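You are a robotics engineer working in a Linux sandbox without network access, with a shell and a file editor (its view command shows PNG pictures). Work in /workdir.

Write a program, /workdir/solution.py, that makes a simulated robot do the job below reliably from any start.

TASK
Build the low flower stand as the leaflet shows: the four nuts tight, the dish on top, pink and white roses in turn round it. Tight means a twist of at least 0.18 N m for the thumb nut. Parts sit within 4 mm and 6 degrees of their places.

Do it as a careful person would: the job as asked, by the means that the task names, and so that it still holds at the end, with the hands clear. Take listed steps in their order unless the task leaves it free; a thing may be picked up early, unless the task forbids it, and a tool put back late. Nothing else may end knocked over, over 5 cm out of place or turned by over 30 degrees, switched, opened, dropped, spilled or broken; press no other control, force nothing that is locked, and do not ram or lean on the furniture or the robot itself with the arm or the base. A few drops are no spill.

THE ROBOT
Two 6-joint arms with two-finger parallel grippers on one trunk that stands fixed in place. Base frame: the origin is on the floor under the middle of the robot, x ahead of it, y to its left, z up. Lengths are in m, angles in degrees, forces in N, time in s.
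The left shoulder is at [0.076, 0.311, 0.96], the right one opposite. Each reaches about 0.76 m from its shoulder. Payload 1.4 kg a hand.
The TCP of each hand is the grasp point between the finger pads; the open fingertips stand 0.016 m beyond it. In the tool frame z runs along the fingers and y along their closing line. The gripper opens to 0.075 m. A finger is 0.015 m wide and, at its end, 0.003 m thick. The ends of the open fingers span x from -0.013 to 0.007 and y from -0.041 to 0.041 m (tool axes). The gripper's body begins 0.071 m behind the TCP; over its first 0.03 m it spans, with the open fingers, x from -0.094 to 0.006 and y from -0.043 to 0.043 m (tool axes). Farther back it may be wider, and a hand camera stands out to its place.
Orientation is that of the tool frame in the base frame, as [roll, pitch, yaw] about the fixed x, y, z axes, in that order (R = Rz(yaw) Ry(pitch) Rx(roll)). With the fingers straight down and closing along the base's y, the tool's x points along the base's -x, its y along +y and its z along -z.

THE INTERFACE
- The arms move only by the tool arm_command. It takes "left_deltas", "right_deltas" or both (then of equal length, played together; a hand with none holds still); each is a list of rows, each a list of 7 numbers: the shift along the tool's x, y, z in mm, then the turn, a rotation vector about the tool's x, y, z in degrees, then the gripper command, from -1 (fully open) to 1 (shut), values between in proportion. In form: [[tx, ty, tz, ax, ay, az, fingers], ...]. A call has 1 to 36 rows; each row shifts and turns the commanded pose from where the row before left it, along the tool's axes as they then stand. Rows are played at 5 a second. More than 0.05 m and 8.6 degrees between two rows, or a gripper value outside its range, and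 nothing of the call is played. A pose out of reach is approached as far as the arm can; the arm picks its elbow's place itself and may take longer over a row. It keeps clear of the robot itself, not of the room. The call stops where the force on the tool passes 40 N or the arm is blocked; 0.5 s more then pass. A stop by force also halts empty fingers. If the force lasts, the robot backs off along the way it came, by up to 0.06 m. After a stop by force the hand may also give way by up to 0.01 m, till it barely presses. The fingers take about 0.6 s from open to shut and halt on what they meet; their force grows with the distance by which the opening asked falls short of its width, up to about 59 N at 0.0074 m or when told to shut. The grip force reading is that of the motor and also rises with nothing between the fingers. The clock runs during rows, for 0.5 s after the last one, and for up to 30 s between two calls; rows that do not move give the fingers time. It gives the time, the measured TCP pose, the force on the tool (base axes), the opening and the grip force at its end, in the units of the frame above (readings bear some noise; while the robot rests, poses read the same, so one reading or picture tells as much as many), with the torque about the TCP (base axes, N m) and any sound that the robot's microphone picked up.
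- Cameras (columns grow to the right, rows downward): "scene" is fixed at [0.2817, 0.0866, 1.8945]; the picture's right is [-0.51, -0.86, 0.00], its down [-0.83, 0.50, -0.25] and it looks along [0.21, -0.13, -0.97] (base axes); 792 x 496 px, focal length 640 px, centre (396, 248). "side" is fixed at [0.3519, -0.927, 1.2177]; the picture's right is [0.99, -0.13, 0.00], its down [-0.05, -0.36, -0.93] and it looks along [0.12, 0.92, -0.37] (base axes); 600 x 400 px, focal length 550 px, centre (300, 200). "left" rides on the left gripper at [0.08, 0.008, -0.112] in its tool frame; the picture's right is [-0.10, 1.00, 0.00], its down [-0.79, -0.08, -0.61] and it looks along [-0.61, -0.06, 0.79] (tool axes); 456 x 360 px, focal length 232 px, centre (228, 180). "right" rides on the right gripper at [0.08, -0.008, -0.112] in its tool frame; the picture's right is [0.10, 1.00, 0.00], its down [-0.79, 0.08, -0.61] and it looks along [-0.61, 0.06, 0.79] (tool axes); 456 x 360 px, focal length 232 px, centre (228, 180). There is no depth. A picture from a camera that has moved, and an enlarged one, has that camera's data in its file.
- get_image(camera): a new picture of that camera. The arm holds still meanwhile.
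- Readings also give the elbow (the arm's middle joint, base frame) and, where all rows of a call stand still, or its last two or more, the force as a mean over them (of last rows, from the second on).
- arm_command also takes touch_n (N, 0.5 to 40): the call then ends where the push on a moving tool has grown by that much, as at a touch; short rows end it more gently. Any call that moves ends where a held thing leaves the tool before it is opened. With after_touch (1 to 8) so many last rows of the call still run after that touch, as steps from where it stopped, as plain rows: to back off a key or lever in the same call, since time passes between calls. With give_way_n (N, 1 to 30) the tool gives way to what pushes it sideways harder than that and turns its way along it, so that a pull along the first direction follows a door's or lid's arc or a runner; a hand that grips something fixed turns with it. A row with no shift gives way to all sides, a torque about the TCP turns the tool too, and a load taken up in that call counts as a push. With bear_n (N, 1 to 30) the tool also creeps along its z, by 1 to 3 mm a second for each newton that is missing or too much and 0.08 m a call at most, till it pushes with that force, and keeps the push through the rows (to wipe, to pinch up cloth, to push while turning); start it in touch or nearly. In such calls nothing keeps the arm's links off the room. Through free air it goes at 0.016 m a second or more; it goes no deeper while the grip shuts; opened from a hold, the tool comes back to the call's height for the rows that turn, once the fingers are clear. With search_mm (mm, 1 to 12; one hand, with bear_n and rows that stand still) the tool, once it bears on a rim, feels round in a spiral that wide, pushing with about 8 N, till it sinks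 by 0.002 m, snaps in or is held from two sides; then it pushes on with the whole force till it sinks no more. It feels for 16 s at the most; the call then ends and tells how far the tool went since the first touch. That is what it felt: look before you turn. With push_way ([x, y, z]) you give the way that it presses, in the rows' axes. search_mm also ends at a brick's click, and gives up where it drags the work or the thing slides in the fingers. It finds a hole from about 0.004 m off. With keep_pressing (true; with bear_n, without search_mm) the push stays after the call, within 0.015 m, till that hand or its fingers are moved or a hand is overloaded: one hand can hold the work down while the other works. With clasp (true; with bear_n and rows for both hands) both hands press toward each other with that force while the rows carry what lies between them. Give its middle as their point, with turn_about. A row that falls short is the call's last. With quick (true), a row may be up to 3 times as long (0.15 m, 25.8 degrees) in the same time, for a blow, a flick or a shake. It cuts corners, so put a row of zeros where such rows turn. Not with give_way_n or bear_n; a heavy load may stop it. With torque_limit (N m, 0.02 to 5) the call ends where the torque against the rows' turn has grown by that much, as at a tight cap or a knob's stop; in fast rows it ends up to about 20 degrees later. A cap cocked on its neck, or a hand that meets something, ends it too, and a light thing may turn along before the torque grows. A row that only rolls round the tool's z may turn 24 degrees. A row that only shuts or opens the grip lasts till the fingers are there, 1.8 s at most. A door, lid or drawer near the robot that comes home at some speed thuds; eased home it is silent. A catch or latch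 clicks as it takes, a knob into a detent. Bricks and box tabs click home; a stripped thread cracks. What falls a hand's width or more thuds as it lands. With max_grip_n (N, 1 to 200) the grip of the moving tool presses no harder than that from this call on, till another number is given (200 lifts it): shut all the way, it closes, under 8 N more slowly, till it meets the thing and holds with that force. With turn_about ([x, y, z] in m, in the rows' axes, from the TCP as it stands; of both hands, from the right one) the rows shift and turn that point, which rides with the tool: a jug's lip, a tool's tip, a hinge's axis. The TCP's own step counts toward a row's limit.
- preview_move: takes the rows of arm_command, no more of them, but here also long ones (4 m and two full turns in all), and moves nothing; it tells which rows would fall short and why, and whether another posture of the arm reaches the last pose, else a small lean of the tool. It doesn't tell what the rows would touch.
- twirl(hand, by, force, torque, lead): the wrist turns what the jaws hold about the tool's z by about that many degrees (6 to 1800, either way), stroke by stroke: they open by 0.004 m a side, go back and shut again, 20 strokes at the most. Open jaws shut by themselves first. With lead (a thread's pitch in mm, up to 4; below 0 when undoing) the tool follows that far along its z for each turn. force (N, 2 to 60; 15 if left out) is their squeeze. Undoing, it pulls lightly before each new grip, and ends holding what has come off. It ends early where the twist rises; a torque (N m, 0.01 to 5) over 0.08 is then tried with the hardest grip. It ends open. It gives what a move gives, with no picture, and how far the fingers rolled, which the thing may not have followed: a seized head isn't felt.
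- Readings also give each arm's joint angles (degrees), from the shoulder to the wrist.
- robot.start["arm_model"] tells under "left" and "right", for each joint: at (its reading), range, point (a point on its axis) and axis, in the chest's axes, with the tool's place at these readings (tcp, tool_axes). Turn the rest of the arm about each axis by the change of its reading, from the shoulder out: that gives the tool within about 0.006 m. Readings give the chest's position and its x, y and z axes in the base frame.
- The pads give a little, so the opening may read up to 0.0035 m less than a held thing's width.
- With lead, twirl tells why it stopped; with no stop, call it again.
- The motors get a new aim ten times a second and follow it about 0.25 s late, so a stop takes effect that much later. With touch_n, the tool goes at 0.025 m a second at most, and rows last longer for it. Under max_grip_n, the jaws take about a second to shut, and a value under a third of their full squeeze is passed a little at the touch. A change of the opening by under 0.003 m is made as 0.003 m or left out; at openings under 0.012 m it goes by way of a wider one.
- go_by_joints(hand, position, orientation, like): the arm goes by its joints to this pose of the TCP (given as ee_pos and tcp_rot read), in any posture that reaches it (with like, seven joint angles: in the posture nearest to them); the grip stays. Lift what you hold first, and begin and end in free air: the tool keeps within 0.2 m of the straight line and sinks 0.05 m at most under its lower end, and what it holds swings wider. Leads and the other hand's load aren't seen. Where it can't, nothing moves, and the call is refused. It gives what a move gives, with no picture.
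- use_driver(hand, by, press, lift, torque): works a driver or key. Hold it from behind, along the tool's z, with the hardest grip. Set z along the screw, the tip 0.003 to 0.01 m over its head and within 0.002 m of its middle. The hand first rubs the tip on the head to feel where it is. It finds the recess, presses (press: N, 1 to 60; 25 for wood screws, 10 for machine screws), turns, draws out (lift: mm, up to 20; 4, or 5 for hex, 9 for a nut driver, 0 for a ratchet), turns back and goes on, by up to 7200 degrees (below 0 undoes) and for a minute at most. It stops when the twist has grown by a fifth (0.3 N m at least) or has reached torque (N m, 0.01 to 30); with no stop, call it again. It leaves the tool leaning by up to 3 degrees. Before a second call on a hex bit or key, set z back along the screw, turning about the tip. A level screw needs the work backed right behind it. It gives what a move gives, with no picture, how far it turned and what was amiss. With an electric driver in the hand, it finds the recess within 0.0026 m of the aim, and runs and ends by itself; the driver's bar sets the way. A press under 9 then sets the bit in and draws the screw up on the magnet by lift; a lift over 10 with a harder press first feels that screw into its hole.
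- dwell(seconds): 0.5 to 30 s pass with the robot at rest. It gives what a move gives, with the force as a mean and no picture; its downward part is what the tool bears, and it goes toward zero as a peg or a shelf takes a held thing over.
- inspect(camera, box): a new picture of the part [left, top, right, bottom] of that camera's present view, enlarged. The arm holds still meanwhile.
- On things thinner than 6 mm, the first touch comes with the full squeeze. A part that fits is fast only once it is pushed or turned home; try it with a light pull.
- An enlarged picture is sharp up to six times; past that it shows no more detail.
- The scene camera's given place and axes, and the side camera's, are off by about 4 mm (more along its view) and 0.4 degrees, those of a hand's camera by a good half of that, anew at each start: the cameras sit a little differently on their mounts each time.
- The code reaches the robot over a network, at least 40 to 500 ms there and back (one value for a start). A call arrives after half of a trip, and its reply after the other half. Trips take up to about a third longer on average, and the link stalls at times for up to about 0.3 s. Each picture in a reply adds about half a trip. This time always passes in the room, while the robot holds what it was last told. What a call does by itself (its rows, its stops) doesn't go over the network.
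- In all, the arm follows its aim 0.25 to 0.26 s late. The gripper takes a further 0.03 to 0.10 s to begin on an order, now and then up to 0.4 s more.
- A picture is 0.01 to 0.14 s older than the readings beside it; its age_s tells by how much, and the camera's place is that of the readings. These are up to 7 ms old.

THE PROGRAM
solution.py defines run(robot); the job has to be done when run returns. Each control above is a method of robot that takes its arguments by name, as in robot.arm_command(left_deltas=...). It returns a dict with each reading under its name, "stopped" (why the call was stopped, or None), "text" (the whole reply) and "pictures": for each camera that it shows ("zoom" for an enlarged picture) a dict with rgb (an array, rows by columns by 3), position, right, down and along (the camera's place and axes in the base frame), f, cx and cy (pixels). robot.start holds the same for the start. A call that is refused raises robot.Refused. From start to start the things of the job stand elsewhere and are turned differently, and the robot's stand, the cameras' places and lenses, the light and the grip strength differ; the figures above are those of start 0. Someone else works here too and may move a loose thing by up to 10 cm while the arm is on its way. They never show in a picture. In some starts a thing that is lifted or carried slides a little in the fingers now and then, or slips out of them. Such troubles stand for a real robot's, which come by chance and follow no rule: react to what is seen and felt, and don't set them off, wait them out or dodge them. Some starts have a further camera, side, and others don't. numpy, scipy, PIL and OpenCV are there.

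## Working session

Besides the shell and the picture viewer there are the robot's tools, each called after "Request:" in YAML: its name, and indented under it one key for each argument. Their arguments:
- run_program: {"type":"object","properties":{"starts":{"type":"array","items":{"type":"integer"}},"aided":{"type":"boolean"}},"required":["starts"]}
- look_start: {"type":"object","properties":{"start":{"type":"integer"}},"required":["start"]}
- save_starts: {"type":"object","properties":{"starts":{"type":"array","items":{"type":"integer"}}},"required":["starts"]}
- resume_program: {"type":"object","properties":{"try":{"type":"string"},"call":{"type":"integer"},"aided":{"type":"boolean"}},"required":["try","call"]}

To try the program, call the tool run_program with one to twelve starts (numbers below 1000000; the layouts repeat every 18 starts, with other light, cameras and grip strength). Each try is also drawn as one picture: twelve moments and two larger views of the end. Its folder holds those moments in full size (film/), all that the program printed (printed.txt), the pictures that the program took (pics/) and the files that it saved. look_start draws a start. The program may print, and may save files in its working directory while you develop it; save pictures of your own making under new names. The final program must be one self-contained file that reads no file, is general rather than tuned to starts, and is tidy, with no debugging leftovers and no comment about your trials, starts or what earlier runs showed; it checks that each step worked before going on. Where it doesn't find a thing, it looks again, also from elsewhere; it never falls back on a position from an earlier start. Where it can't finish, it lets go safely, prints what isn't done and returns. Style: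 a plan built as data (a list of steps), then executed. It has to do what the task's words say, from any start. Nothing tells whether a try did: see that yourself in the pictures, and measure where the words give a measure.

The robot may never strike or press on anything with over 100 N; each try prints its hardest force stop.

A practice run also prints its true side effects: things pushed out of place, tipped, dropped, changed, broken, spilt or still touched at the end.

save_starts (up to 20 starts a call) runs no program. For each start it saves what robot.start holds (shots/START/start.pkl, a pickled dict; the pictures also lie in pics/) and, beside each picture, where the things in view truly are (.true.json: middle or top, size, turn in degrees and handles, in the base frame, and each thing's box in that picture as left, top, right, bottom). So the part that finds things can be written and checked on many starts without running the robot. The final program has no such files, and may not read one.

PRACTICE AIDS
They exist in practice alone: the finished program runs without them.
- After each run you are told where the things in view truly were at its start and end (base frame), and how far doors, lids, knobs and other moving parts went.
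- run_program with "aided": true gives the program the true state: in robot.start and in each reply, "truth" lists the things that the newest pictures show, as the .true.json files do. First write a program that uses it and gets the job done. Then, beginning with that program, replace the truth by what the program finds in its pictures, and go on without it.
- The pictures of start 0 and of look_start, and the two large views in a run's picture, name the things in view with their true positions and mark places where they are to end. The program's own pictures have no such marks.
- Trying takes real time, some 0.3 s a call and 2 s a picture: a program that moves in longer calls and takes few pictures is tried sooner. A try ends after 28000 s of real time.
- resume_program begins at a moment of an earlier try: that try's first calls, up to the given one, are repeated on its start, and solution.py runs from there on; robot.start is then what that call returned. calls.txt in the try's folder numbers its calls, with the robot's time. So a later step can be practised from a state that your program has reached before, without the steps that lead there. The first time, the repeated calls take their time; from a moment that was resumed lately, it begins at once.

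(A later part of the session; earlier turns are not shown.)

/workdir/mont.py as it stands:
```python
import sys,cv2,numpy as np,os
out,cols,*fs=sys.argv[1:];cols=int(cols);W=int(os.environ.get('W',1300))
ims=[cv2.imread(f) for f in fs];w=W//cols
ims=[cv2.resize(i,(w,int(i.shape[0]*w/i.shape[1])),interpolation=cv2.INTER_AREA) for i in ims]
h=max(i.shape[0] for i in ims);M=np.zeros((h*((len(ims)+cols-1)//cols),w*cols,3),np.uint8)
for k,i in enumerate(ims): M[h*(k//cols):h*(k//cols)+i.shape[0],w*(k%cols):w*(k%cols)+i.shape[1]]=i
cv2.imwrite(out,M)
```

```bash
cd /workdir; sed -n 76,100p dev/room.py; cat dev/dbg.py dev/off.py dev/e9.py dev/e10.py dev/e12.py; cat /tmp/sub.py
```

```text
        middle = self.named("base")[0].p[:2]
        if not self.find(self.add("leaflet"), view, (norm(GRID) > norm(middle)) & (norm(GRID - middle) < 0.45)):
            self.things.pop()
        views = [self.close_up(self.scene, self.family(thing)) for thing in loose if thing.name != "nut"]
        views.append(self.close_up(self.scene, self.named("nut")))
        free = {self.scene: doubt(4, 0.4, height=20), **{thing: ON_TABLE for thing in loose}}
        counts = fit(views, [thing for thing in self.marks() if thing.name != "rose"], self.things, free, (6, 4, 3, 2, 1.5, 1.2))
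        LOG('survey', [(t.name, tally(counts, body=t)) for t in loose], (self.scene.p - given) / MM)
        SHOW('survey', views, self.things)
        for arm in self.arms:
            arm.errors[11] += (self.scene.p - given)[2] / 2
        self.sort_roses()
        self.tabletop = ConvexHull(np.vstack([apply(t.T, t.shape.surface)[:, :2] for t in self.marks()])).equations

    def sort_roses(self):
        """The four reddest roses are the pink ones."""
        roses = self.named("rose")
        view, crown = self.close_up(self.scene, roses), np.pad(circle(9, 12), ((0, 0), (0, 1)), constant_values=54) * MM
        colours = np.array([np.median(view.colours(view.project(apply(rose.T, crown))), axis=0) for rose in roses])
        redness = (colours[:, 0] - colours[:, 1]) / colours.sum(1)
        LOG('redness', redness * 100)
        for rose, value in zip(roses, redness):
            rose.tint = "pink" if value > np.median(redness) else "white"

    def still_there(self, view, thing):
def overlay(view, targets, bodies, scale=1, flip=False):
    im = cv2.resize(view.rgb.astype(np.uint8), None, fx=scale, fy=scale, interpolation=cv2.INTER_CUBIC)[:, :, ::-1].copy()
    for b in targets:
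        P, W = view.outline(b, bodies)
        if not len(P): continue
        px, n, _, _ = view.trace(b, P, W)
        off, sure = view.find_edges(px, n, 1.0)
        for u, o, s in zip(px, off, sure):
            c = (255, 0, 0) if abs(o) < 1 and s > .2 else (255, 0, 255)
            cv2.circle(im, tuple(int(v) for v in ((u + .5) * scale - .5) * 16), 16, c, -1, cv2.LINE_AA, 4)
    return im[::-1, ::-1] if flip else im
def montage(ims, cols, name):
    h = max(i.shape[0] for i in ims); w = max(i.shape[1] for i in ims)
    W = np.zeros((h * ((len(ims) + cols - 1) // cols), w * cols, 3), np.uint8)
    for k, i in enumerate(ims): W[h * (k // cols):h * (k // cols) + i.shape[0], w * (k % cols):w * (k % cols) + i.shape[1]] = i
    cv2.imwrite(name, W)
import pickle, time
np.set_printoptions(precision=2, suppress=True, linewidth=220)
U = np.array([MM] * 3 + [DEG] * 3)
_log = []; _n = [0]; CALLS = [0]; CLOCK = [0]
def WALL(): LOG('wall', time.strftime('%H:%M:%S'), time.process_time())
def LOG(*a):
    if not _log: _log.append(open('log.txt', 'w'))
    print('[%d %.0f]' % (CALLS[0], CLOCK[0]), *a, file=_log[0], flush=True)
def SHOW(name, views, targets, bodies=None):
    _n[0] += 1
    if not SHOWING[0]: return
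    ims = [overlay(v, targets, targets if bodies is None else bodies, 2 if v.size[0] < 500 else 1, v.size[0] < 500) for v in views]
    montage(ims, min(len(ims), 2 if len(ims) < 5 else 3), 'd%03d_%s.jpg' % (_n[0], name))
class Counted:
    def __init__(s, r): s._r = r; s.start = r.start; s.Refused = r.Refused
    def __getattr__(s, k):
        if k.startswith('_'): raise AttributeError(k)
        def f(**kw):
            CALLS[0] += 1
            r = getattr(s._r, k)(**kw)
            if k in ('inspect', 'get_image'): TAPE.append({n: dict(p, rgb=cv2.imencode('.png', np.asarray(p['rgb']))[1]) for n, p in r['pictures'].items()})
            CLOCK[0] = r.get('clock', CLOCK[0])
            extra = {a: b for a, b in r.items() if not a.startswith(('left_', 'right_', 'chest', 'clock', 'text', 'pictures', 'stopped', 'truth')) and 'allow a turn' not in a and 'times; it' not in a and a != 'taken' and a != 'stops so far'}
            if r.get('stops so far', 0) != STOPS[0] and 'clock' in r: STOPS[0] = r.get('stops so far', 0); LOG('  text', k, r['text'][:300])
            if r.get('stopped') or extra: LOG('  !!', k, r.get('stopped'), extra)
            return r
        return f
KEEP = []; STOPS = [0]; SHOWING = [1]
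def keep(name, view, room):
    KEEP.append(dict(name=name, rgb=view.rgb.astype(np.uint8), f=view.f, cx=view.centre[0] + .5, cy=view.centre[1] + .5, cam=view.camera.T, things=[(t.name, t.T) for t in room.things], hands=[(a.hand.T, a.opening) for a in room.arms]))
    pickle.dump(KEEP, open('keep.pkl', 'wb'))
    cv2.imwrite('k%03d_%s.png' % (len(KEEP), name), view.rgb.astype(np.uint8)[::-1, ::-1, ::-1] if view.size[0] < 500 else view.rgb.astype(np.uint8)[:, :, ::-1])
import io
OWN = ('Builder', 'Work', 'Room', 'Arm', 'Body', 'View', 'Chain', 'Shape', 'Counted')
class _P(pickle.Pickler):
    def persistent_id(s, o):
        if type(o).__name__ in ('Counted', 'Fake'): return 'ROBOT'
        if type(o).__name__ == 'Shape':
            for n, sh in SHAPES.items():
                if sh is o: return 'shape:' + n
        return o.__name__ if isinstance(o, type) and o.__name__ in OWN else None
    def reducer_override(s, o):
        if type(o).__name__ in OWN:
            d = {k: v for k, v in o.__dict__.items() if k not in ('views', 'reply', 'surface')}
            if type(o).__name__ == 'View': d.update(rgb=None, smooth=None, maps=None)
            return (object.__new__, (type(o),), d)
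        return NotImplemented
def dumps(o):
    f = io.BytesIO(); _P(f).dump(o); return f.getvalue()
def loads(b, robot):
    class Un(pickle.Unpickler):
        def persistent_load(s, n): return robot if n == 'ROBOT' else SHAPES[n[6:]] if n.startswith('shape:') else globals()[n]
    return Un(io.BytesIO(b)).load()
def checkpoint(w, note=''):
    open('ck%d.pkl' % CALLS[0], 'wb').write(dumps(w)); LOG('CHECKPOINT', note)
def restore(robot, run, call):
    import glob
    CALLS[0] = call
    return loads(open(glob.glob('/workdir/runs/%s*/ck%d.pkl' % (run, call))[0], 'rb').read(), robot)
TAPE = []
def taped(f):
    def g(*a, **k):
        state = dumps((a, k)); TAPE.clear()
        try: return f(*a, **k)
        finally: pickle.dump((f.__name__, state, list(TAPE)), open('lk%d.pkl' % CALLS[0], 'wb'))
    return g
Room.look = taped(Room.look)
def begin(robot):
    w=Builder(Room(robot));room=w.room
    for a in room.arms: room.park(a); room.find_fingers(a)
    room.survey()
    for a in room.arms: room.calibrate(a)
    return w
class Work: pass
def upgrade(w):
    room=w.room
    for a in room.arms: a.rows=[];a.bodies=[a.hand,a.links]
    for r in room.named('rose'):
        if r.tint is None: r.tint='pink' if sum(o.p[0]<r.p[0] for o in room.named('rose') if norm(o.p-r.p)<.065 and abs(o.p[0]-r.p[0])>.04) else 'white'
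    return Builder(room)
MATCH=[]
class Stop(Exception): pass
def go(w,steps):
    for name,*step in steps:
        checkpoint(w,name);t=CLOCK[0]
        try: w.do(*step);LOG('DONE',name,round(CLOCK[0]-t))
        except (Trouble,Stop) as e:
            LOG('FAILED',name,e);print('FAILED',name,e);checkpoint(w,'failed');return
    for a in w.room.arms: w.room.park(a)
    checkpoint(w,'end');WALL()
"""offline helpers: exec(open('/workdir/dev/off.py').read())"""
import runpy,os,json,glob,sys
os.chdir('/tmp')
exec(compile(open('/workdir/solution.py').read(),'/workdir/solution.py','exec'))
def start(s): return pickle.load(open('/workdir/shots/%d/start.pkl'%s,'rb'))
class Fake:
    class Refused(Exception): pass
    def __init__(s,st):
        s.start=st;s.t=0;s.op={a:.075 for a in('left','right')};s.width=0;s.rows=0
        s.T={a:pose(Rotation.from_euler('xyz',st[a+'_tcp_rot'],degrees=True).as_matrix(),st[a+'_ee_pos']) for a in('left','right')}
    def reply(s):
        r=dict(clock=s.t,stopped=None,text='',pictures={})
        for a,T in s.T.items(): r.update({a+'_ee_pos':T[:3,3].copy(),a+'_tcp_rot':Rotation.from_matrix(T[:3,:3]).as_euler('xyz',degrees=True),a+'_opening':s.op[a],a+'_contact_force':[0,0,0],a+'_ft_torque':[0,0,0],a+'_gripper_force':0})
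        return r
    def arm_command(s,**k):
        for a in s.T:
            for r in k.get(a+'_deltas',[]):
                r=np.array(r);m=3 if k.get("quick") else 1;assert norm(r[:3])<=50*m and norm(r[3:6])<=8.6*m and abs(r[6])<=1
                s.T[a]=s.T[a]@pose(rot(r[3:6]*DEG),r[:3]*MM);s.t+=.2;s.op[a]=max((1-r[6])/2*.075,s.width)
        s.t+=.8;return s.reply()
    def go_by_joints(s,hand,position,orientation):
        s.T[hand]=pose(Rotation.from_euler('xyz',orientation,degrees=True).as_matrix(),position);s.t+=1;return s.reply()
    def dwell(s,seconds): s.t+=seconds;return s.reply()
    def get_image(s,camera): return dict(pictures=s.start['pictures'])
class Tape:
    def __init__(s,t): s.t=list(t)
    def inspect(s,**k): return dict(pictures={n:dict(p,rgb=cv2.imdecode(p['rgb'],1)) for n,p in s.t.pop(0).items()})
    get_image=inspect
def untape(run,call):
    name,state,tape=pickle.load(open(glob.glob('/workdir/runs/%s*/lk%d.pkl'%(run,call))[0],'rb'))
    a,k=loads(state,Tape(tape));return name,a,k
def layout(s):
    """a Work on a perfect, blind robot, with the things of saved start s"""
    fake=Fake(start(s));w=Builder(Room(fake));room=w.room;f='/tmp/lay%d.pkl'%s
    if not os.path.exists(f):
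        v=room.view(room.scene);tr=json.load(open(glob.glob('/workdir/shots/%d/pics/*scene.true.json'%s)[0]))
        tr=tr if isinstance(tr,list) else next(x for x in tr.values() if isinstance(x,list))
        get=lambda n:np.array([t['centre'] for t in tr if n in t['name']]);turn=lambda n:next(t['yaw'] for t in tr if n in t['name'])*DEG
        def put(n,p,yaw): t=room.add(n);t.T=upright((p[0],p[1],TABLE),yaw);return t
        put('dish',get('dish')[0],turn('dish')+math.pi/2);put('plate',get('plate')[0],turn('plate'));put('post rack',get('post').mean(0),turn('post')+math.pi/2);put('rose rack',get('rose').mean(0),turn('rose'))
        for p in get('nut'): put('nut',p,0)
        b=room.add('base')
        if not room.find(b,v,norm(GRID-[.55,.02])<.07): b.T=upright((.54,0,TABLE));print('base guessed',s)
        while len(room.named('nut'))<4:
            n=room.add('nut')
            if not room.find(n,v): n.T=upright((.3+.06*(len(room.named('nut'))-3),.42,TABLE));print('nut guessed',s)
        if not room.find(room.add('leaflet'),v,(norm(GRID)>norm(b.p[:2]))&(norm(GRID-b.p[:2])<.45)): room.things.pop();print('no leaflet',s)
        pickle.dump([(t.name,t.T) for t in room.things if not t.holder],open(f,'wb'));room.things=[]
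    for n,T in pickle.load(open(f,'rb')): room.add(n).T=T
    for i,r in enumerate(room.named('rose')): r.tint='pink' if sum(o.p[0]<r.p[0] for o in room.named('rose') if norm(o.p-r.p)<.065 and abs((inv(r.T)@o.T)[1,3])>.04) else 'white'
    room.tabletop=ConvexHull(np.vstack([apply(t.T, t.shape.surface)[:, :2] for t in room.marks()])).equations
    return w,fake
def blind():
    def look(self,arms,points=None,free=None):
        r=getattr(self.robot,"_r",self.robot);r.t+=.7*len(arms);return {(None,t):(200,200) for t in self.things}
    Room.look=look;Room.find_fingers=lambda s,a:True
    Handling.sits=lambda s,p,g:True
    Arm.bear=lambda s,steps,point,dither=1,**k:s.play([s.solve(shifted(T,UP*f[2]*.0005))+s.offset(s.q) for T,f in steps],**k)
    take=Handling.take
    def tk(self,arm,part,g): getattr(self.room.robot,"_r",self.room.robot).width=(GRIPS[part.name].width-.5)*MM;take(self,arm,part,g)
    Handling.take=tk
    tg=Builder.tighten
    Builder.tighten=lambda s,a,p:tg(s,a,p[:4]) or True
    Builder.nut_height=lambda s,a,n,p:n.p[2]-p[2,3]
    Room.review=lambda s:None
def run(robot):
    robot=Counted(robot);w=upgrade(restore(robot,'021_start0',163));room=w.room;WALL()
    room.tabletop=ConvexHull(np.vstack([apply(t.T, t.shape.surface)[:, :2] for t in room.marks()])).equations
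    room.sort_roses()
    p=w.plan()
    go(w,[p[5],p[9],p[10],p[13],p[17]])
def run(robot):
    robot=Counted(robot);WALL()
    w=Builder(Room(robot));w.prepare()
    go(w,w.plan())
MIDDLE={'post':92,'plate':11.5,'dish':52,'rose':28.5,'nut':11}
def probe(w,arm,part,tag):
    r=w.room.robot.get_image(camera=arm.side);exp=apply(part.T,UP*MIDDLE[part.name]*MM)
    c=[np.array(t['centre']) for t in r.get('truth',[]) if part.name in t['name']]
    d=min((x-exp for x in c),key=norm) if c else None
    LOG('PROBE',part.name,tag,None if d is None else (d/MM).round(), None if d is None else (arm.hand.T[:3,:3].T@d/MM).round(),round(arm.opening/MM,1))
def run(robot):
    robot=Counted(robot);WALL();SHOWING[0]=0
    w=Builder(Room(robot));w.prepare();room=w.room;base=room.named('base')[0];gone=[]
    for name in 'rose nut dish post plate rose nut post rose dish plate post rose nut'.split():
        parts=[p for p in room.named(name) if p not in gone and not p.lost and p.tint!='pink']
        if not parts: continue
        try:
            up=base.T@upright((0,0,.2))
            e,g,arm,part=w.handiest(parts,up)
            if e<=0: LOG('skip',name);continue
            home=part.T;holder=part.holder;checkpoint(w,name)
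            w.take(arm,part,g);probe(w,arm,part,'lifted')
            room.travel(arm,w.facing(arm,up)@inv(part.seat));probe(w,arm,part,'there')
            robot.dwell(seconds=8);probe(w,arm,part,'waited')
            if name in('post','rose'):
                gone.append(part);k=len(gone)
                T=upright((.36+.05*(k%3),.5,TABLE+.01) if arm.side=='left' else (.42+.05*(k%4),-.47,TABLE+.03))
                room.travel(arm,shifted(w.facing(arm,T),UP*.02)@inv(part.seat));probe(w,arm,part,'back')
                arm.release(None);arm.open_to(.07);room.things.remove(part);arm.glide(shifted(arm.hand.T,UP*.12),.02)
            else:
                room.travel(arm,shifted(home,UP*.03)@inv(part.seat));probe(w,arm,part,'back');w.set_down(arm,home)
        except Trouble as t:
            LOG('TROUBLE',name,t);checkpoint(w,'trouble');gone.append(part)
            try: w.withdraw()
            except Trouble as t: LOG('TROUBLE2',t)
            r=robot.get_image(camera='scene');LOG('TRUTH',[(x['name'],x['centre']) for x in r.get('truth',[]) if name in x['name']])
            robot.inspect(camera='scene',box=(np.clip(room.lenses[room.scene].project(part.p),(132,83),(660,413))[[0,1,0,1]]+[-132,-83,132,83]).round().astype(int).tolist())
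            if arm.held: break
            try: room.review()
            except Stop: room.things.remove(part)
    WALL()
def sub(f,a,b):
    f='/workdir/dev/'+f;s=open(f).read();assert s.count(a)==1,(f,a,s.count(a));open(f,'w').write(s.replace(a,b))
```

```bash
cd /workdir; ls runs | tail -30 | tr '\n' ' '; for d in runs/028*; do echo "== $d"; grep -B4 -A3 "TROUBLE" $d/log.txt | grep -v "settle\|lock\|look" | cut -c1-260; done 2>/dev/null | head -120
```

```text
021_start16 021_start9 022_start0 023_start0 024_start0 025_start0 026_start22 026_start23 026_start24 026_start25 026_start26 026_start27 026_start29 026_start30 026_start31 026_start32 026_start33 026_start34 027_start0 027_start14 028_start16 028_start23 028_start24 028_start25 028_start35 028_start36 028_start37 028_start38 028_start39 028_start40 == runs/028_start16
[40 84] CHECKPOINT nut
[41 86] route left 0 0 [30.   15.18]
[43 89] TROUBLE nut the nut is not where it was
[43 89] CHECKPOINT trouble
[44 90] route left 0 0 [14.15 30.  ]
[46 96] route right 0 0 [30. 30.]
== runs/028_start23
[258 600] route left 0 0 [30. 30.]
[260 608] route left 0 0 [30. 30.]
[262 611] route left 0 0 [30. 30.]
[264 613] route left 0 0 [30. 30.]
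[265 614] TROUBLE post the left arm finds no clear way
[265 614] CHECKPOINT trouble
[266 616] route right 0 0 [25.85 30.  ]
[268 623] route left 0 0 [30. 30.]
== runs/028_start24
[48 96] shut 0.0241 11.0 [-0.7   0.03  0.14 -0.24 -0.03 -0.35]
[50 98] PROBE nut lifted [ 28.  45. -26.] [-1. 45. 39.] 23.8
[50 98] route left 0.12 0.04 [26.02 30.  ]
[51 101]   !! arm_command stopped in row 10 (left hand): the held thing left the tool; the commanded pose is now the measured one {'heard': 'thud'}
[51 101] TROUBLE nut the nut has slipped out of the fingers
[51 101] CHECKPOINT trouble
[53 103] route left 0 0.04 [12.5 30. ]
[55 109] route right 0 0 [30. 30.]
--
[160 335] PROBE nut there [ -5. -10.   1.] [ 4. -9. -6.] 23.6
[162 344] PROBE nut waited [-5. -9. -0.] [ 5. -8. -5.] 23.6
[162 344] route left 0.12 0.04 [30.   29.98]
[163 348]   !! arm_command stopped in row 18 (left hand): the held thing left the tool; the commanded pose is now the measured one {'heard': 'thud'}
[163 348] TROUBLE nut the nut has slipped out of the fingers
[163 348] CHECKPOINT trouble
[164 349]   !! go_by_joints None {'heard': 'thud'}
[165 350] route left 0 0.04 [12.17 30.  ]
--
[293 626] CHECKPOINT nut
[294 627] route left 0 0 [30. 30.]
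[296 630] TROUBLE nut the nut is not where it was
[296 630] CHECKPOINT trouble
[297 631] route left 0 0 [30. 30.]
[299 637] route right 0 0 [30. 30.]
== runs/028_start25
== runs/028_start35
[110 239] shut 0.0348 49.6 [-0.35 -0.11  0.77 -0.09  0.02 -0.05]
[111 241]   !! arm_command stopped in row 8 (left hand): the held thing left the tool; the commanded pose is now the measured one {}
[111 241] TROUBLE plate the plate has slipped out of the fingers
[111 241] CHECKPOINT trouble
[114 246] route left 0 0 [20.92 30.  ]
[116 253] route right 0 0 [24.5 30. ]
== runs/028_start36
== runs/028_start37
[50 113] shut 0.0243 24.7 [ 1.15  0.34  1.12 -0.24 -0.29  0.22]
[52 115] PROBE nut lifted [ 0. 16. -0.] [-6. 13.  8.] 24.3
[52 115] route left 0.12 0.04 [26.08 30.  ]
[53 122]   !! arm_command stopped in row 23 (left hand): the held thing left the tool; the commanded pose is now the measured one {'heard': 'thud'}
[53 122] TROUBLE nut the nut has slipped out of the fingers
[53 122] CHECKPOINT trouble
[55 124] route left 0 0.04 [12.3 30. ]
[57 133] route right 0 0 [30. 30.]
--
[73 162] shut 0.0391 51.7 [ 0.18 -0.29  1.93  0.08 -0.13  0.17]
[74 164]   !! arm_command stopped in row 9 (right hand): the held thing left the tool; the commanded pose is now the measured one {}
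[74 164] TROUBLE dish the dish has slipped out of the fingers
[74 164] CHECKPOINT trouble
[76 166] route right 0 0.04 [ 5.32 30.  ]
[79 174] TRUTH [('flower dish', [0.651, -0.248, 0.8])]
== runs/028_start38
== runs/028_start39
[140 277] route left 0.04 0 [30.   14.44]
[142 281] TROUBLE nut the nut is not where it was
[142 281] CHECKPOINT trouble
[143 283] route left 0 0 [12.27 30.  ]
[145 289] route right 0 0 [30. 30.]
== runs/028_start40
[278 604] CHECKPOINT nut
[279 605] route left 0 0 [30.   18.67]
[281 610] TROUBLE nut the nut is not where it was
[281 610] CHECKPOINT trouble
[282 611] route left 0 0 [18.37 30.  ]
[284 617] route right 0 0 [30. 30.]
```

```bash
cd /workdir; ls runs/028_start24/pics | grep -v json | grep -i "scene\|zoom" | tr '\n' ' ' | cut -c1-1500; echo; ls runs/028_start37/pics | grep -v json | tr '\n' ' ' | cut -c1-900; echo; grep -n "TRUTH\|TROUBLE\|review\|FOUND" runs/028_start24/log.txt runs/028_start37/log.txt runs/028_start35/log.txt| cut -c1-250; sed -n 50,62p runs/028_start24/calls.txt | cut -c1-150
```

```text
000_scene.png 004_zoom.png 008_zoom.png 009_scene.png 010_zoom.png 011_zoom.png 012_zoom.png 013_zoom.png 014_zoom.png 015_zoom.png 016_zoom.png 033_zoom.png 035_zoom.png 055_zoom.png 057_zoom.png 071_scene.png 072_zoom.png 073_scene.png 074_zoom.png 075_scene.png 076_zoom.png 080_zoom.png 082_zoom.png 111_zoom.png 113_zoom.png 133_zoom.png 135_zoom.png 157_zoom.png 159_zoom.png 181_zoom.png 183_zoom.png 201_scene.png 202_zoom.png 203_scene.png 204_zoom.png 205_scene.png 206_zoom.png 209_zoom.png 211_zoom.png 229_zoom.png 231_zoom.png 252_zoom.png 254_zoom.png 275_zoom.png 277_zoom.png 298_zoom.png 300_zoom.png 319_zoom.png 321_zoom.png 338_zoom.png 343_scene.png 344_zoom.png 345_scene.png 346_zoom.png 

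000_left.png 000_right.png 000_scene.png 000_side.png 004_zoom.png 008_zoom.png 009_scene.png 010_zoom.png 011_zoom.png 012_zoom.png 013_zoom.png 014_zoom.png 015_zoom.png 016_zoom.png 020_left.png 023_left.png 028_right.png 030_right.png 035_zoom.png 037_zoom.png 045_right.png 048_right.png 051_right.png 054_right.png 061_zoom.png 063_zoom.png 070_left.png 079_scene.png 080_zoom.png 081_scene.png 082_scene.png 086_zoom.png 088_zoom.png 103_scene.png 104_zoom.png 105_scene.png 106_scene.png 109_zoom.png 112_zoom.png 121_left.png 124_left.png 126_left.png 129_left.png 134_zoom.png 137_zoom.png 146_left.png 148_left.png 151_left.png 153_left.png 155_left.png 163_zoom.png 165_zoom.png 174_right.png 177_right.png 179_right.png 181_right.png 187_zoom.png 189_zoom.png 198_left.png 200_left.png 203_left.png 205_left.png 207_left.png 215_zoom.png 217_zoom.png 225_left.png 228_left.png 230_left.p

runs/028_start24/log.txt:63:[51 101] TROUBLE nut the nut has slipped out of the fingers
runs/028_start24/log.txt:67:[57 112] TRUTH [('thumb nut', [0.426, 0.308, 0.751]), ('thumb nut', [0.532, 0.375, 0.751])]
runs/028_start24/log.txt:70:[60 112] FOUND AGAIN nut [ 1.84  0.26 -0.   -0.    0.   -0.12]
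runs/028_start24/log.txt:71:[60 112] review dish 143/166 base 155/186 plate 141/142 rose rack 75/75 post rack 171/220 nut 8/16 nut 8/18 nut 0/15 nut 2/17 ['nut']
runs/028_start24/log.txt:74:[62 112] FOUND AGAIN nut [ 0.3   0.18  0.   -0.   -0.   -0.  ]
runs/028_start24/log.txt:75:[62 112] review dish 140/166 base 154/186 plate 141/142 rose rack 75/75 post rack 170/220 nut 9/16 nut 8/18 nut 2/15 nut 3/17 ['nut']
runs/028_start24/log.txt:167:[163 348] TROUBLE nut the nut has slipped out of the fingers
runs/028_start24/log.txt:172:[169 360] TRUTH [('thumb nut', [0.279, 0.585, 0.012]), ('thumb nut', [0.532, 0.375, 0.751])]
runs/028_start24/log.txt:175:[172 360] FOUND AGAIN nut [ 0.19  0.1  -0.    0.    0.    0.  ]
runs/028_start24/log.txt:176:[172 360] review dish 143/166 base 154/186 plate 110/142 rose rack 74/75 post rack 150/197 nut 0/16 nut 8/18 nut 3/17 ['nut']
runs/028_start24/log.txt:179:[174 360] FOUND AGAIN nut [-0.63  1.46 -0.    0.   -0.   -0.  ]
runs/028_start24/log.txt:180:[174 360] review dish 141/166 base 153/186 plate 109/142 rose rack 75/75 post rack 149/197 nut 0/16 nut 8/18 nut 3/17 ['nut']
runs/028_start24/log.txt:290:[296 630] TROUBLE nut the nut is not where it was
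runs/028_start24/log.txt:294:[301 640] TRUTH [('thumb nut', [0.279, 0.585, 0.012]), ('thumb nut', [0.588, 0.37, 0.751])]
runs/028_start24/log.txt:296:[304 640] FOUND AGAIN nut [53.32 -5.36 -0.    0.   -0.   -0.  ]
runs/028_start24/log.txt:297:[304 640] review dish 88/167 base 156/186 plate 141/142 rose rack 77/78 post rack 84/112 nut 8/18 nut 0/17 []
runs/028_start37/log.txt:67:[53 122] TROUBLE nut the nut has slipped out of the fingers
runs/028_start37/log.txt:71:[59 136] TRUTH [('thumb nut', [0.537, -0.003, 0.771]), ('thumb nut', [0.398, 0.376, 0.751])]
runs/028_start37/log.txt:73:[61 136] review dish 110/132 base 113/150 plate 112/112 rose rack 52/52 post rack 132/175 nut 11/18 nut 1/17 nut 8/18 nut 8/18 ['nut']
runs/028_start37/log.txt:75:[62 136] review dish 112/132 base 113/150 plate 112/112 rose rack 52/52 post rack 130/175 nut 11/18 nut 0/17 nut 9/18 nut 8/18 ['nut']
runs/028_start37/log.txt:89:[74 164] TROUBLE dish the dish has slipped out of the fingers
runs/028_start37/log.txt:92:[79 174] TRUTH [('flower dish', [0.651, -0.248, 0.8])]
runs/028_start37/log.txt:94:[81 174] review dish 33/134 base 113/150 plate 112/112 rose rack 52/52 post rack 131/175 nut 11/18 nut 8/18 nut 7/18 ['dish']
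runs/028_start37/log.txt:96:[82 174] review dish 31/134 base 114/150 plate 112/112 rose rack 52/52 post rack 129/175 nut 11/18 nut 8/18 nut 7/18 ['dish']
runs/028_start35/log.txt:116:[111 241] TROUBLE plate the plate has slipped out of the fingers
runs/028_start35/log.txt:120:[118 260] TRUTH [('gilt top plate', [0.678, 0.327, 0.751])]
runs/028_start35/log.txt:122:[121 260] FOUND AGAIN plate [-12.21   0.67 -51.46  -0.31   3.26   2.52]
runs/028_start35/log.txt:123:[121 260] review dish 143/157 base 157/180 plate 6/129 rose rack 60/64 post rack 172/195 nut 12/20 nut 7/20 nut 8/17 nut 11/19 []
50 97.9 s get_image
51 101.1 s arm_command
52 101.9 s go_by_joints
53 102.9 s arm_command
54 107.9 s arm_command
55 108.7 s arm_command
56 112.3 s arm_command
57 112.4 s get_image
58 112.5 s inspect
59 112.7 s get_image
60 113.3 s inspect
61 113.4 s get_image
62 114.0 s inspect
```

```bash
cd /workdir; P=runs/028_start24/pics; Q=runs/028_start37/pics; W=1500 python mont.py /tmp/m.png 2 $P/071_scene.png $P/072_zoom.png $Q/103_scene.png $Q/104_zoom.png $Q/080_zoom.png $Q/070_left.png
```

```text
(no output)
```

View /tmp/m.png

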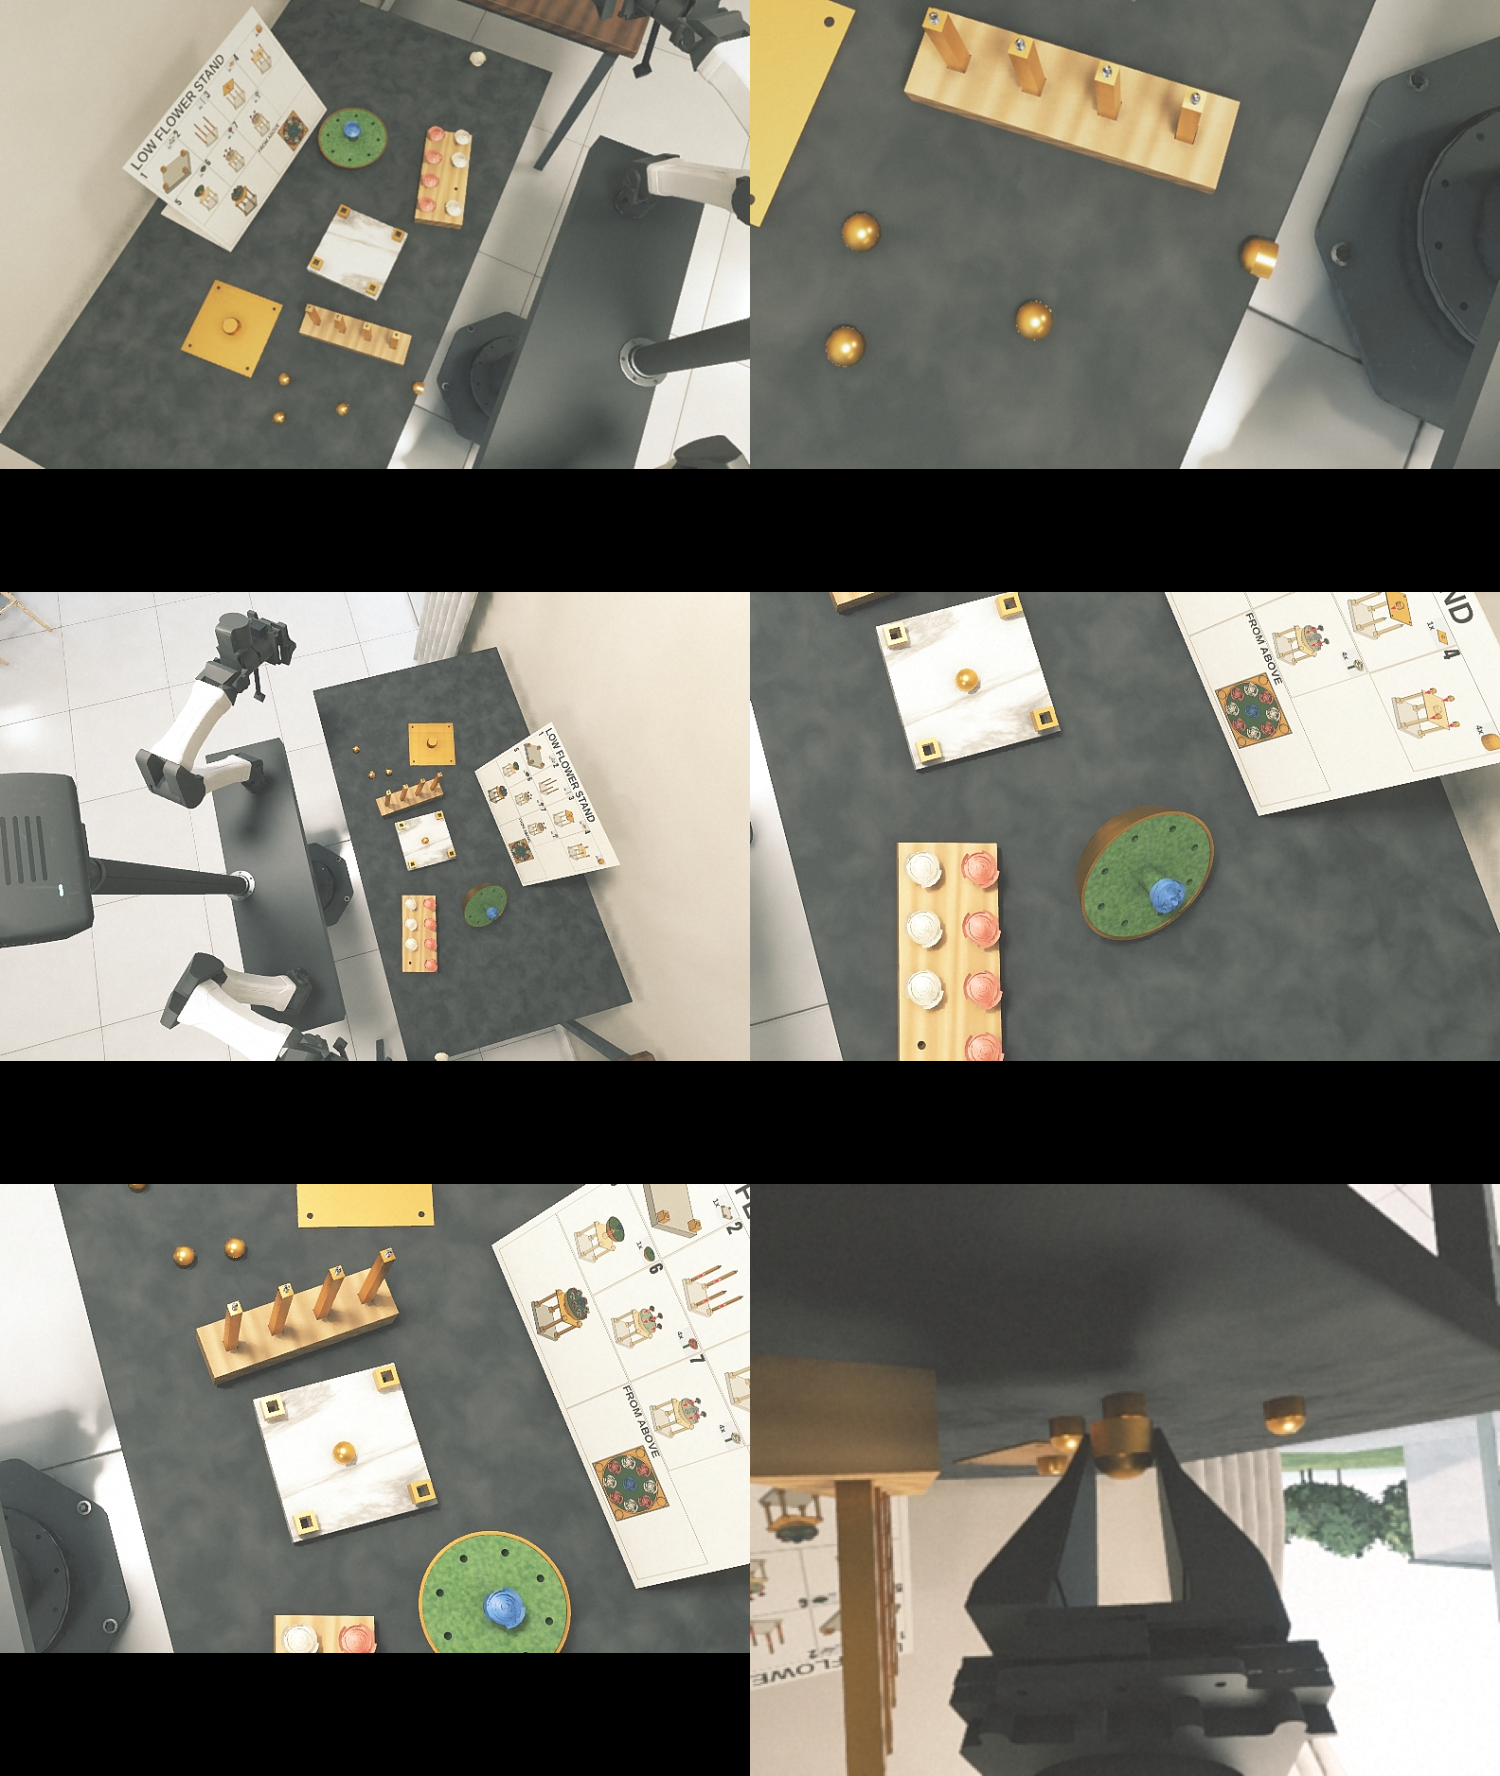

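```bash
cd /workdir; cat /tmp/tw.py; python /tmp/tw.py 026 2>&1 | cut -c1-330 | head -40
```

```text
import re,sys,glob
for f in sorted(glob.glob('/workdir/runs/%s*/log.txt'%sys.argv[1])):
    line='';on=False
    for l in open(f):
        if '] arc ' in l: line=f.split('/')[3][4:]+' '+' '.join(l.split()[3:5]+[l.split()[-1]])+':';on=False
        m=re.search(r'(twist|shivered) \[([^\]]*)\]',l)
        if m:
            v=float(m.group(2).split()[5]);line+=(' %d' if m.group(1)=='twist' else '(%d)')%round(v*100);on=True
        elif on and '] back' in l: line+=' |'
        elif on and '!!' in l: line+=' X'
        elif on and '] height' in l: line+=' h%.1f'%float(re.search(r'height \[([^\]]*)\]',l).group(1).split()[2])
        if 'DONE a nut' in l or ('TROUBLE' in l and line): print(line[:330], 'TROUBLE' if 'TROUBLE' in l else '');line=''
start22 right 50 90.0: 4 6 9 9 11 15 24 28 46(30) 38(24) 28 21 | 30 55(33) 51(35) h-0.5 
start22 left 50 90.0: 4 7 14 13 16 28 26 34(17) 51(35) h0.1 
start22 left 45 112.5: 14 16 18 15 19 34(16) 39(25) 44(24) 52(37) h-0.0 
start22 left 30 150.0: 5 5 5 5 9 8 18 20 21 15 18 14 26 33 49(23) 51(21) 55(24) 43(20) 26 | 41(32) 28 13 24 48(30) 44(29) 27 X h-0.2 | 33 22 X | 41(17) 26 X | 40(23) 33 13 23 42(26) 50(33) 44(29) 29 X | 54(23) 32 16 21 44(29) 51(37) h-0.5 
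start23 right 50 45.0: 4 2 11 5 5 6 | 8 7 7 8 14 23 | 35(18) 42(26) 30 16 23 38(30) | 48(39) h-0.1 
start23 left 55 75.0: 7 6 3 6 4 9 7 9 10 10 | 16 21 29 28 36(22) 34(30) 49(27) 51(23) 37(18) 25 | 48(28) 60(30) 43(28) 30 20 19 35(28) 49(24) 39(22) 31 | 48(25) 50(30) 52(27) 34(19) 22 14 32 45(26) 52(26) 34(19) h-0.1 | 26 44(24) 55(33) 47(29) 23 15 15 50(24) 49(33) 42(23) | 25 50(34) h0.0 
start23 left 55 105.0: 2 5 5 4 10 7 10 6 14 10 6 10 14 15 | 37(16) 38(22) 44(23) 48(27) 33 18 26 20 19 18 37(22) 44(38) h-0.4 
start23 left 45 142.5: 9 6 12 15 12 8 14 13 11 9 9 12 15 13 12 15 37(18) 55(23) h-0.3 | 25 51(23) 38(23) 21 20 29 60(32) 50(37) h-0.2 
 X TROUBLE
start27 left 55 105.0: 4 4 7 3 5 7 7 2 14 13 5 12 11 16 | 18 21 34(22) 45(29) 53(39) h-0.2 
start27 right 50 90.0: 7 10 16 14 11 16 19 20 23 29 26 36(18) h-0.0 | 39(17) 41(20) 46(35) h-0.2 
start27 left 30 150.0: 14 16 16 15 19 20 21 16 25 26 22 31 33 40(32) X h0.1 | 19 39(30) 45(29) 49(29) 0 X | -2 30 46(21) 61(44) h-0.4 
start27 left 45 112.5: 8 5 8 14 9 19 23 33 35(17) 46(27) 46(25) 51(26) 32 14 21 h-0.3 | 39(20) 20 12 31 48(35) h-0.1 
start29 right 55 105.0: 4 8 5 5 5 10 7 10 8 8 7 4 4 10 | 11 14 28 29 12 16 31 39(28) 49(34) h0.3 
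start29 left 50 105.0: 6 5 5 3 7 6 4 4 7 11 7 5 10 12 | 8 9 14 19 22 29 15 15 14 19 52(26) 49(28) 54(32) 48(22) | 23 57(29) 47(26) 32 15 -1 48(16) 57(34) h-0.4 
start29 left 50 127.5: 3 8 6 3 6 6 14 18 20 33 50(33) 41(18) 20 11 29 52(19) | 33 14 18 37(20) 58(35) h-0.3 
start29 left 30 150.0: 17 27 27 46(30) 51(29) 57(39) h0.0 
start30 right 55 105.0: 5 6 8 6 6 6 8 8 7 9 7 12 7 8 | 12 18 19 25 41(20) 54(32) 45(39) h0.4 
start30 left 55 97.5: 11 8 4 4 8 8 9 10 11 11 11 13 10 | 11 13 14 19 20 26 33 31 34(19) 45(16) 58(23) 63(28) 64(27) | 68(32) 55(33) 38(27) 26 30 62(36) h0.1 
start30 left 55 120.0: 23 20 26 32 26 39(22) 46(37) h-0.1 
start30 left 35 150.0: 0 3 3 6 5 10 8 7 11 12 17 25 32 35(17) 58(27) 66(28) 46(27) 38(15) 22 | 26 17 44(24) 24 21 21 23 29 32 31 68(50) h-0.1 
start31 left 50 90.0: 4 1 4 9 9 9 13 21 33 51(28) 55(38) h-0.2 
start31 left 55 52.5: 4 5 7 6 11 5 7 | 8 9 9 19 28 33 44(29) | 54(27) 44(25) 33 18 21 37(18) 45(26) h-0.1 | 56(38) h-0.1 
start31 left 30 150.0: 5 6 4 2 8 9 8 7 16 17 17 22 24 39(8) 43(26) 43(21) 56(41) h0.0 
start31 left 45 112.5: 6 12 6 14 20 15 21 23 26 31 47(25) 49(21) 53(27) 46(17) 25 h-0.1 | 63(33) 48(25) 34(16) 18 18 40(28) 60(31) 55(26) 23 X | 52(28) 48(22) 38(25) 25 18 32 57(29) 49(34) h-0.1 
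start34 left 50 112.5: 4 4 4 2 9 6 10 16 23 33 55(36) h0.0 
start34 left 55 75.0: 5 4 6 6 4 6 7 1 11 12 | 8 13 20 24 43(24) 53(34) h-0.2 
start34 left 30 150.0: 2 5 4 11 13 11 15 22 28 32 28 38(17) 42(23) 49(37) h0.0 
start34 left 35 135.0: 14 22 32 45(31) 61(38) h0.1 
```

```bash
cd /workdir; grep -n "TROUBLE\|FAILED\|DONE\|!!" runs/026_start30/log.txt | cut -c1-220 | head -40; n=$(grep -n "TROUBLE" runs/026_start30/log.txt | head -1 | cut -d: -f1); awk -v n=$n 'NR>n-175 && NR<n+3' runs/026_start30/log.txt | grep -v "lock\|look\|settle  " | cut -c1-170 | head -60
```

```text
77:[53 92] DONE a post 57
112:[78 130] DONE a post 38
149:[105 172] DONE a post 42
182:[130 213] DONE a post 42
189:[134 222] TROUBLE the plate is not where it was
234:[170 294] DONE the plate 80
372:[282 572] DONE a nut 278
515:[404 826] DONE a nut 254
668:[525 1049] TROUBLE the nut does not go onto its place
712:[560 1126]   !! arm_command None {'left hand out of reach, approached as far as the arm can': "row 1 (row 1: the arm can't take that pose from this posture; short by 0.013 m and 1.0 degrees)"}
797:[632 1313] DONE a nut 487
927:[744 1567] DONE a nut 254
963:[772 1615] DONE the dish 48
1018:[810 1720] DONE a pink rose 106
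1025:[814 1729] TROUBLE the rose is not where it was
1034:[822 1748] TROUBLE the rose is not where it was
1042:[829 1761] TROUBLE the rose is not where it was
1050:[836 1774] FAILED a pink rose the rose is not where it was
[7 10] find leaflet [1.55]
[13 10] survey [('dish', (301, 260)), ('base', (1044, 872)), ('plate', (745, 620)), ('rose rack', (334, 299)), ('post rack', (572, 572)), ('nut', (64, 53)), ('nut', (70, 
[14 10] redness [14.52  1.9  13.81  1.7  13.26  1.55 13.25  1.36]
[14 10] route left 0 0 [30. 30.]
[14 10] route left 0 0 [30. 30.]
[16 21] route left 0 0 [30. 30.]
[16 21] route left 0 0 [30. 30.]
[18 26] route right 0 0 [30. 30.]
[18 26] route right 0 0 [30. 30.]
[20 32] route right 0 0 [30. 30.]
[20 32] route right 0 0 [30. 30.]
[22 35] CHECKPOINT a post
[23 35] find nut [1.]
[24 35] FOUND AGAIN nut [ 0.    0.07 -0.    0.    0.   -2.99]
[24 35] review dish 110/131 base 102/107 plate 149/153 rose rack 51/59 post rack 265/283 nut 8/18 nut 7/17 nut 5/17 nut 4/18 []
[24 35] fetch post left 0.9602189271974029 [0.47 0.19 0.75] 60.99999999999999
[25 38] route left 0 0 [30.   24.47]
[30 45]    settle [ 1.04 -0.39  1.8  -0.14 -0.22  0.02]
[30 45] settle miss [ 1.04 -0.39  1.8  -0.14 -0.22  0.02] [0. 0. 0. 0. 0. 0.]
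[31 46] shut 0.0113 52.6 [ 0.83  0.1   1.92 -0.13 -0.22  0.01]
[32 49] route right 0 0 [30. 30.]
[33 55] route left 0 0.04 [15.12 15.99]
[34 59] watch -0.5 2.38
[34 59] route right 0 0 [30. 30.]
[34 59] route right 0 0 [30. 30.]
[38 70]    settle [ 0.52  0.33 -0.34  0.04 -0.16  0.2 ]
[40 70] hover [-1.79 -2.36  0.54 -0.18 -0.14  0.13] [0. 0. 0. 0. 0. 0.]
[40 70]    settle [-1.79 -2.36  0.54 -0.18 -0.14  0.13]
[41 73]    settle [ 0.98 -1.05  2.18 -0.2  -0.36  0.12]
[42 76]    settle [ 0.82  0.31  1.45 -0.16 -0.27  0.12]
[44 76] hover [ 1.7   0.06  2.14 -0.32 -0.31  0.16] [-0.03 -0.12  0.05 -0.27  0.17 -0.02]
[45 83] entered [ -1.58  -1.03 -10.44  -0.28   0.15   0.38]
[46 86] sunk [-1.04  1.02 -1.1   0.01  0.5  -0.09]
[49 88] sits post [-0.07  0.11  0.65 -0.09  0.09  0.23]
[53 92] left post (159, 151) [-0.02  0.08  0.65  0.07 -0.02  0.04]
[53 92] DONE a post 57
[53 92] CHECKPOINT a post
[54 92] find nut [1.02]
[55 92] FOUND AGAIN nut [ 2.38 -0.99  0.   -0.    0.    2.43]
[55 92] review dish 81/94 base 127/138 plate 151/153 rose rack 49/59 post rack 227/240 nut 8/18 nut 6/17 nut 7/17 nut 4/17 []
[55 92] fetch post left 1.1227327849202515 [0.52 0.19 0.75] 60.99999999999999
[56 94] route left 0 0.04 [22.99 24.51]
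[61 102]    settle [-0.33  0.47 -0.1  -0.1   0.12 -0.13]
[61 102] settle miss [-0.33  0.47 -0.1  -0.1   0.12 -0.13] [-0.03 -0.12  0.05 -0.27  0.17 -0.02]
[62 104] shut 0.0112 53.1 [-0.23  1.04 -0.5  -0.1   0.22 -0.04]
[63 107] route left 0 0.04 [15.93 15.93]
[64 110] watch 2.23 2.33
[67 113]    settle [-0.2   1.17 -1.32  0.17  0.19  0.04]
[69 113] hover [-1.55  0.1  -2.76 -0.    0.31 -0.39] [-0.03 -0.12  0.05 -0.27  0.17 -0.02]
[70 120] entered [-0.91 -1.14 -9.03 -0.   -0.12  0.22]
[71 124] sunk [-1.    0.77 -1.43  0.12  0.15  0.09]
[74 125] sits post [-0.26  0.21  0.1   0.04  0.1  -0.26]
[78 130] left post (164, 155) [-0.17  0.15  0.1  -0.01  0.   -0.36]
[78 130] DONE a post 38
[78 130] CHECKPOINT a post
[79 130] find nut [1.02]
[80 130] FOUND AGAIN nut [-3.79  1.4   0.   -0.   -0.   -0.  ]
[80 130] review dish 116/143 base 118/157 plate 149/153 rose rack 72/88 post rack 175/182 nut 8/18 nut 5/11 nut 6/17 nut 3/18 []
[80 130] fetch post left 1.1463131707739072 [0.57 0.18 0.75] 60.99999999999999
[81 132] route left 0 0.04 [24.01 24.51]
```

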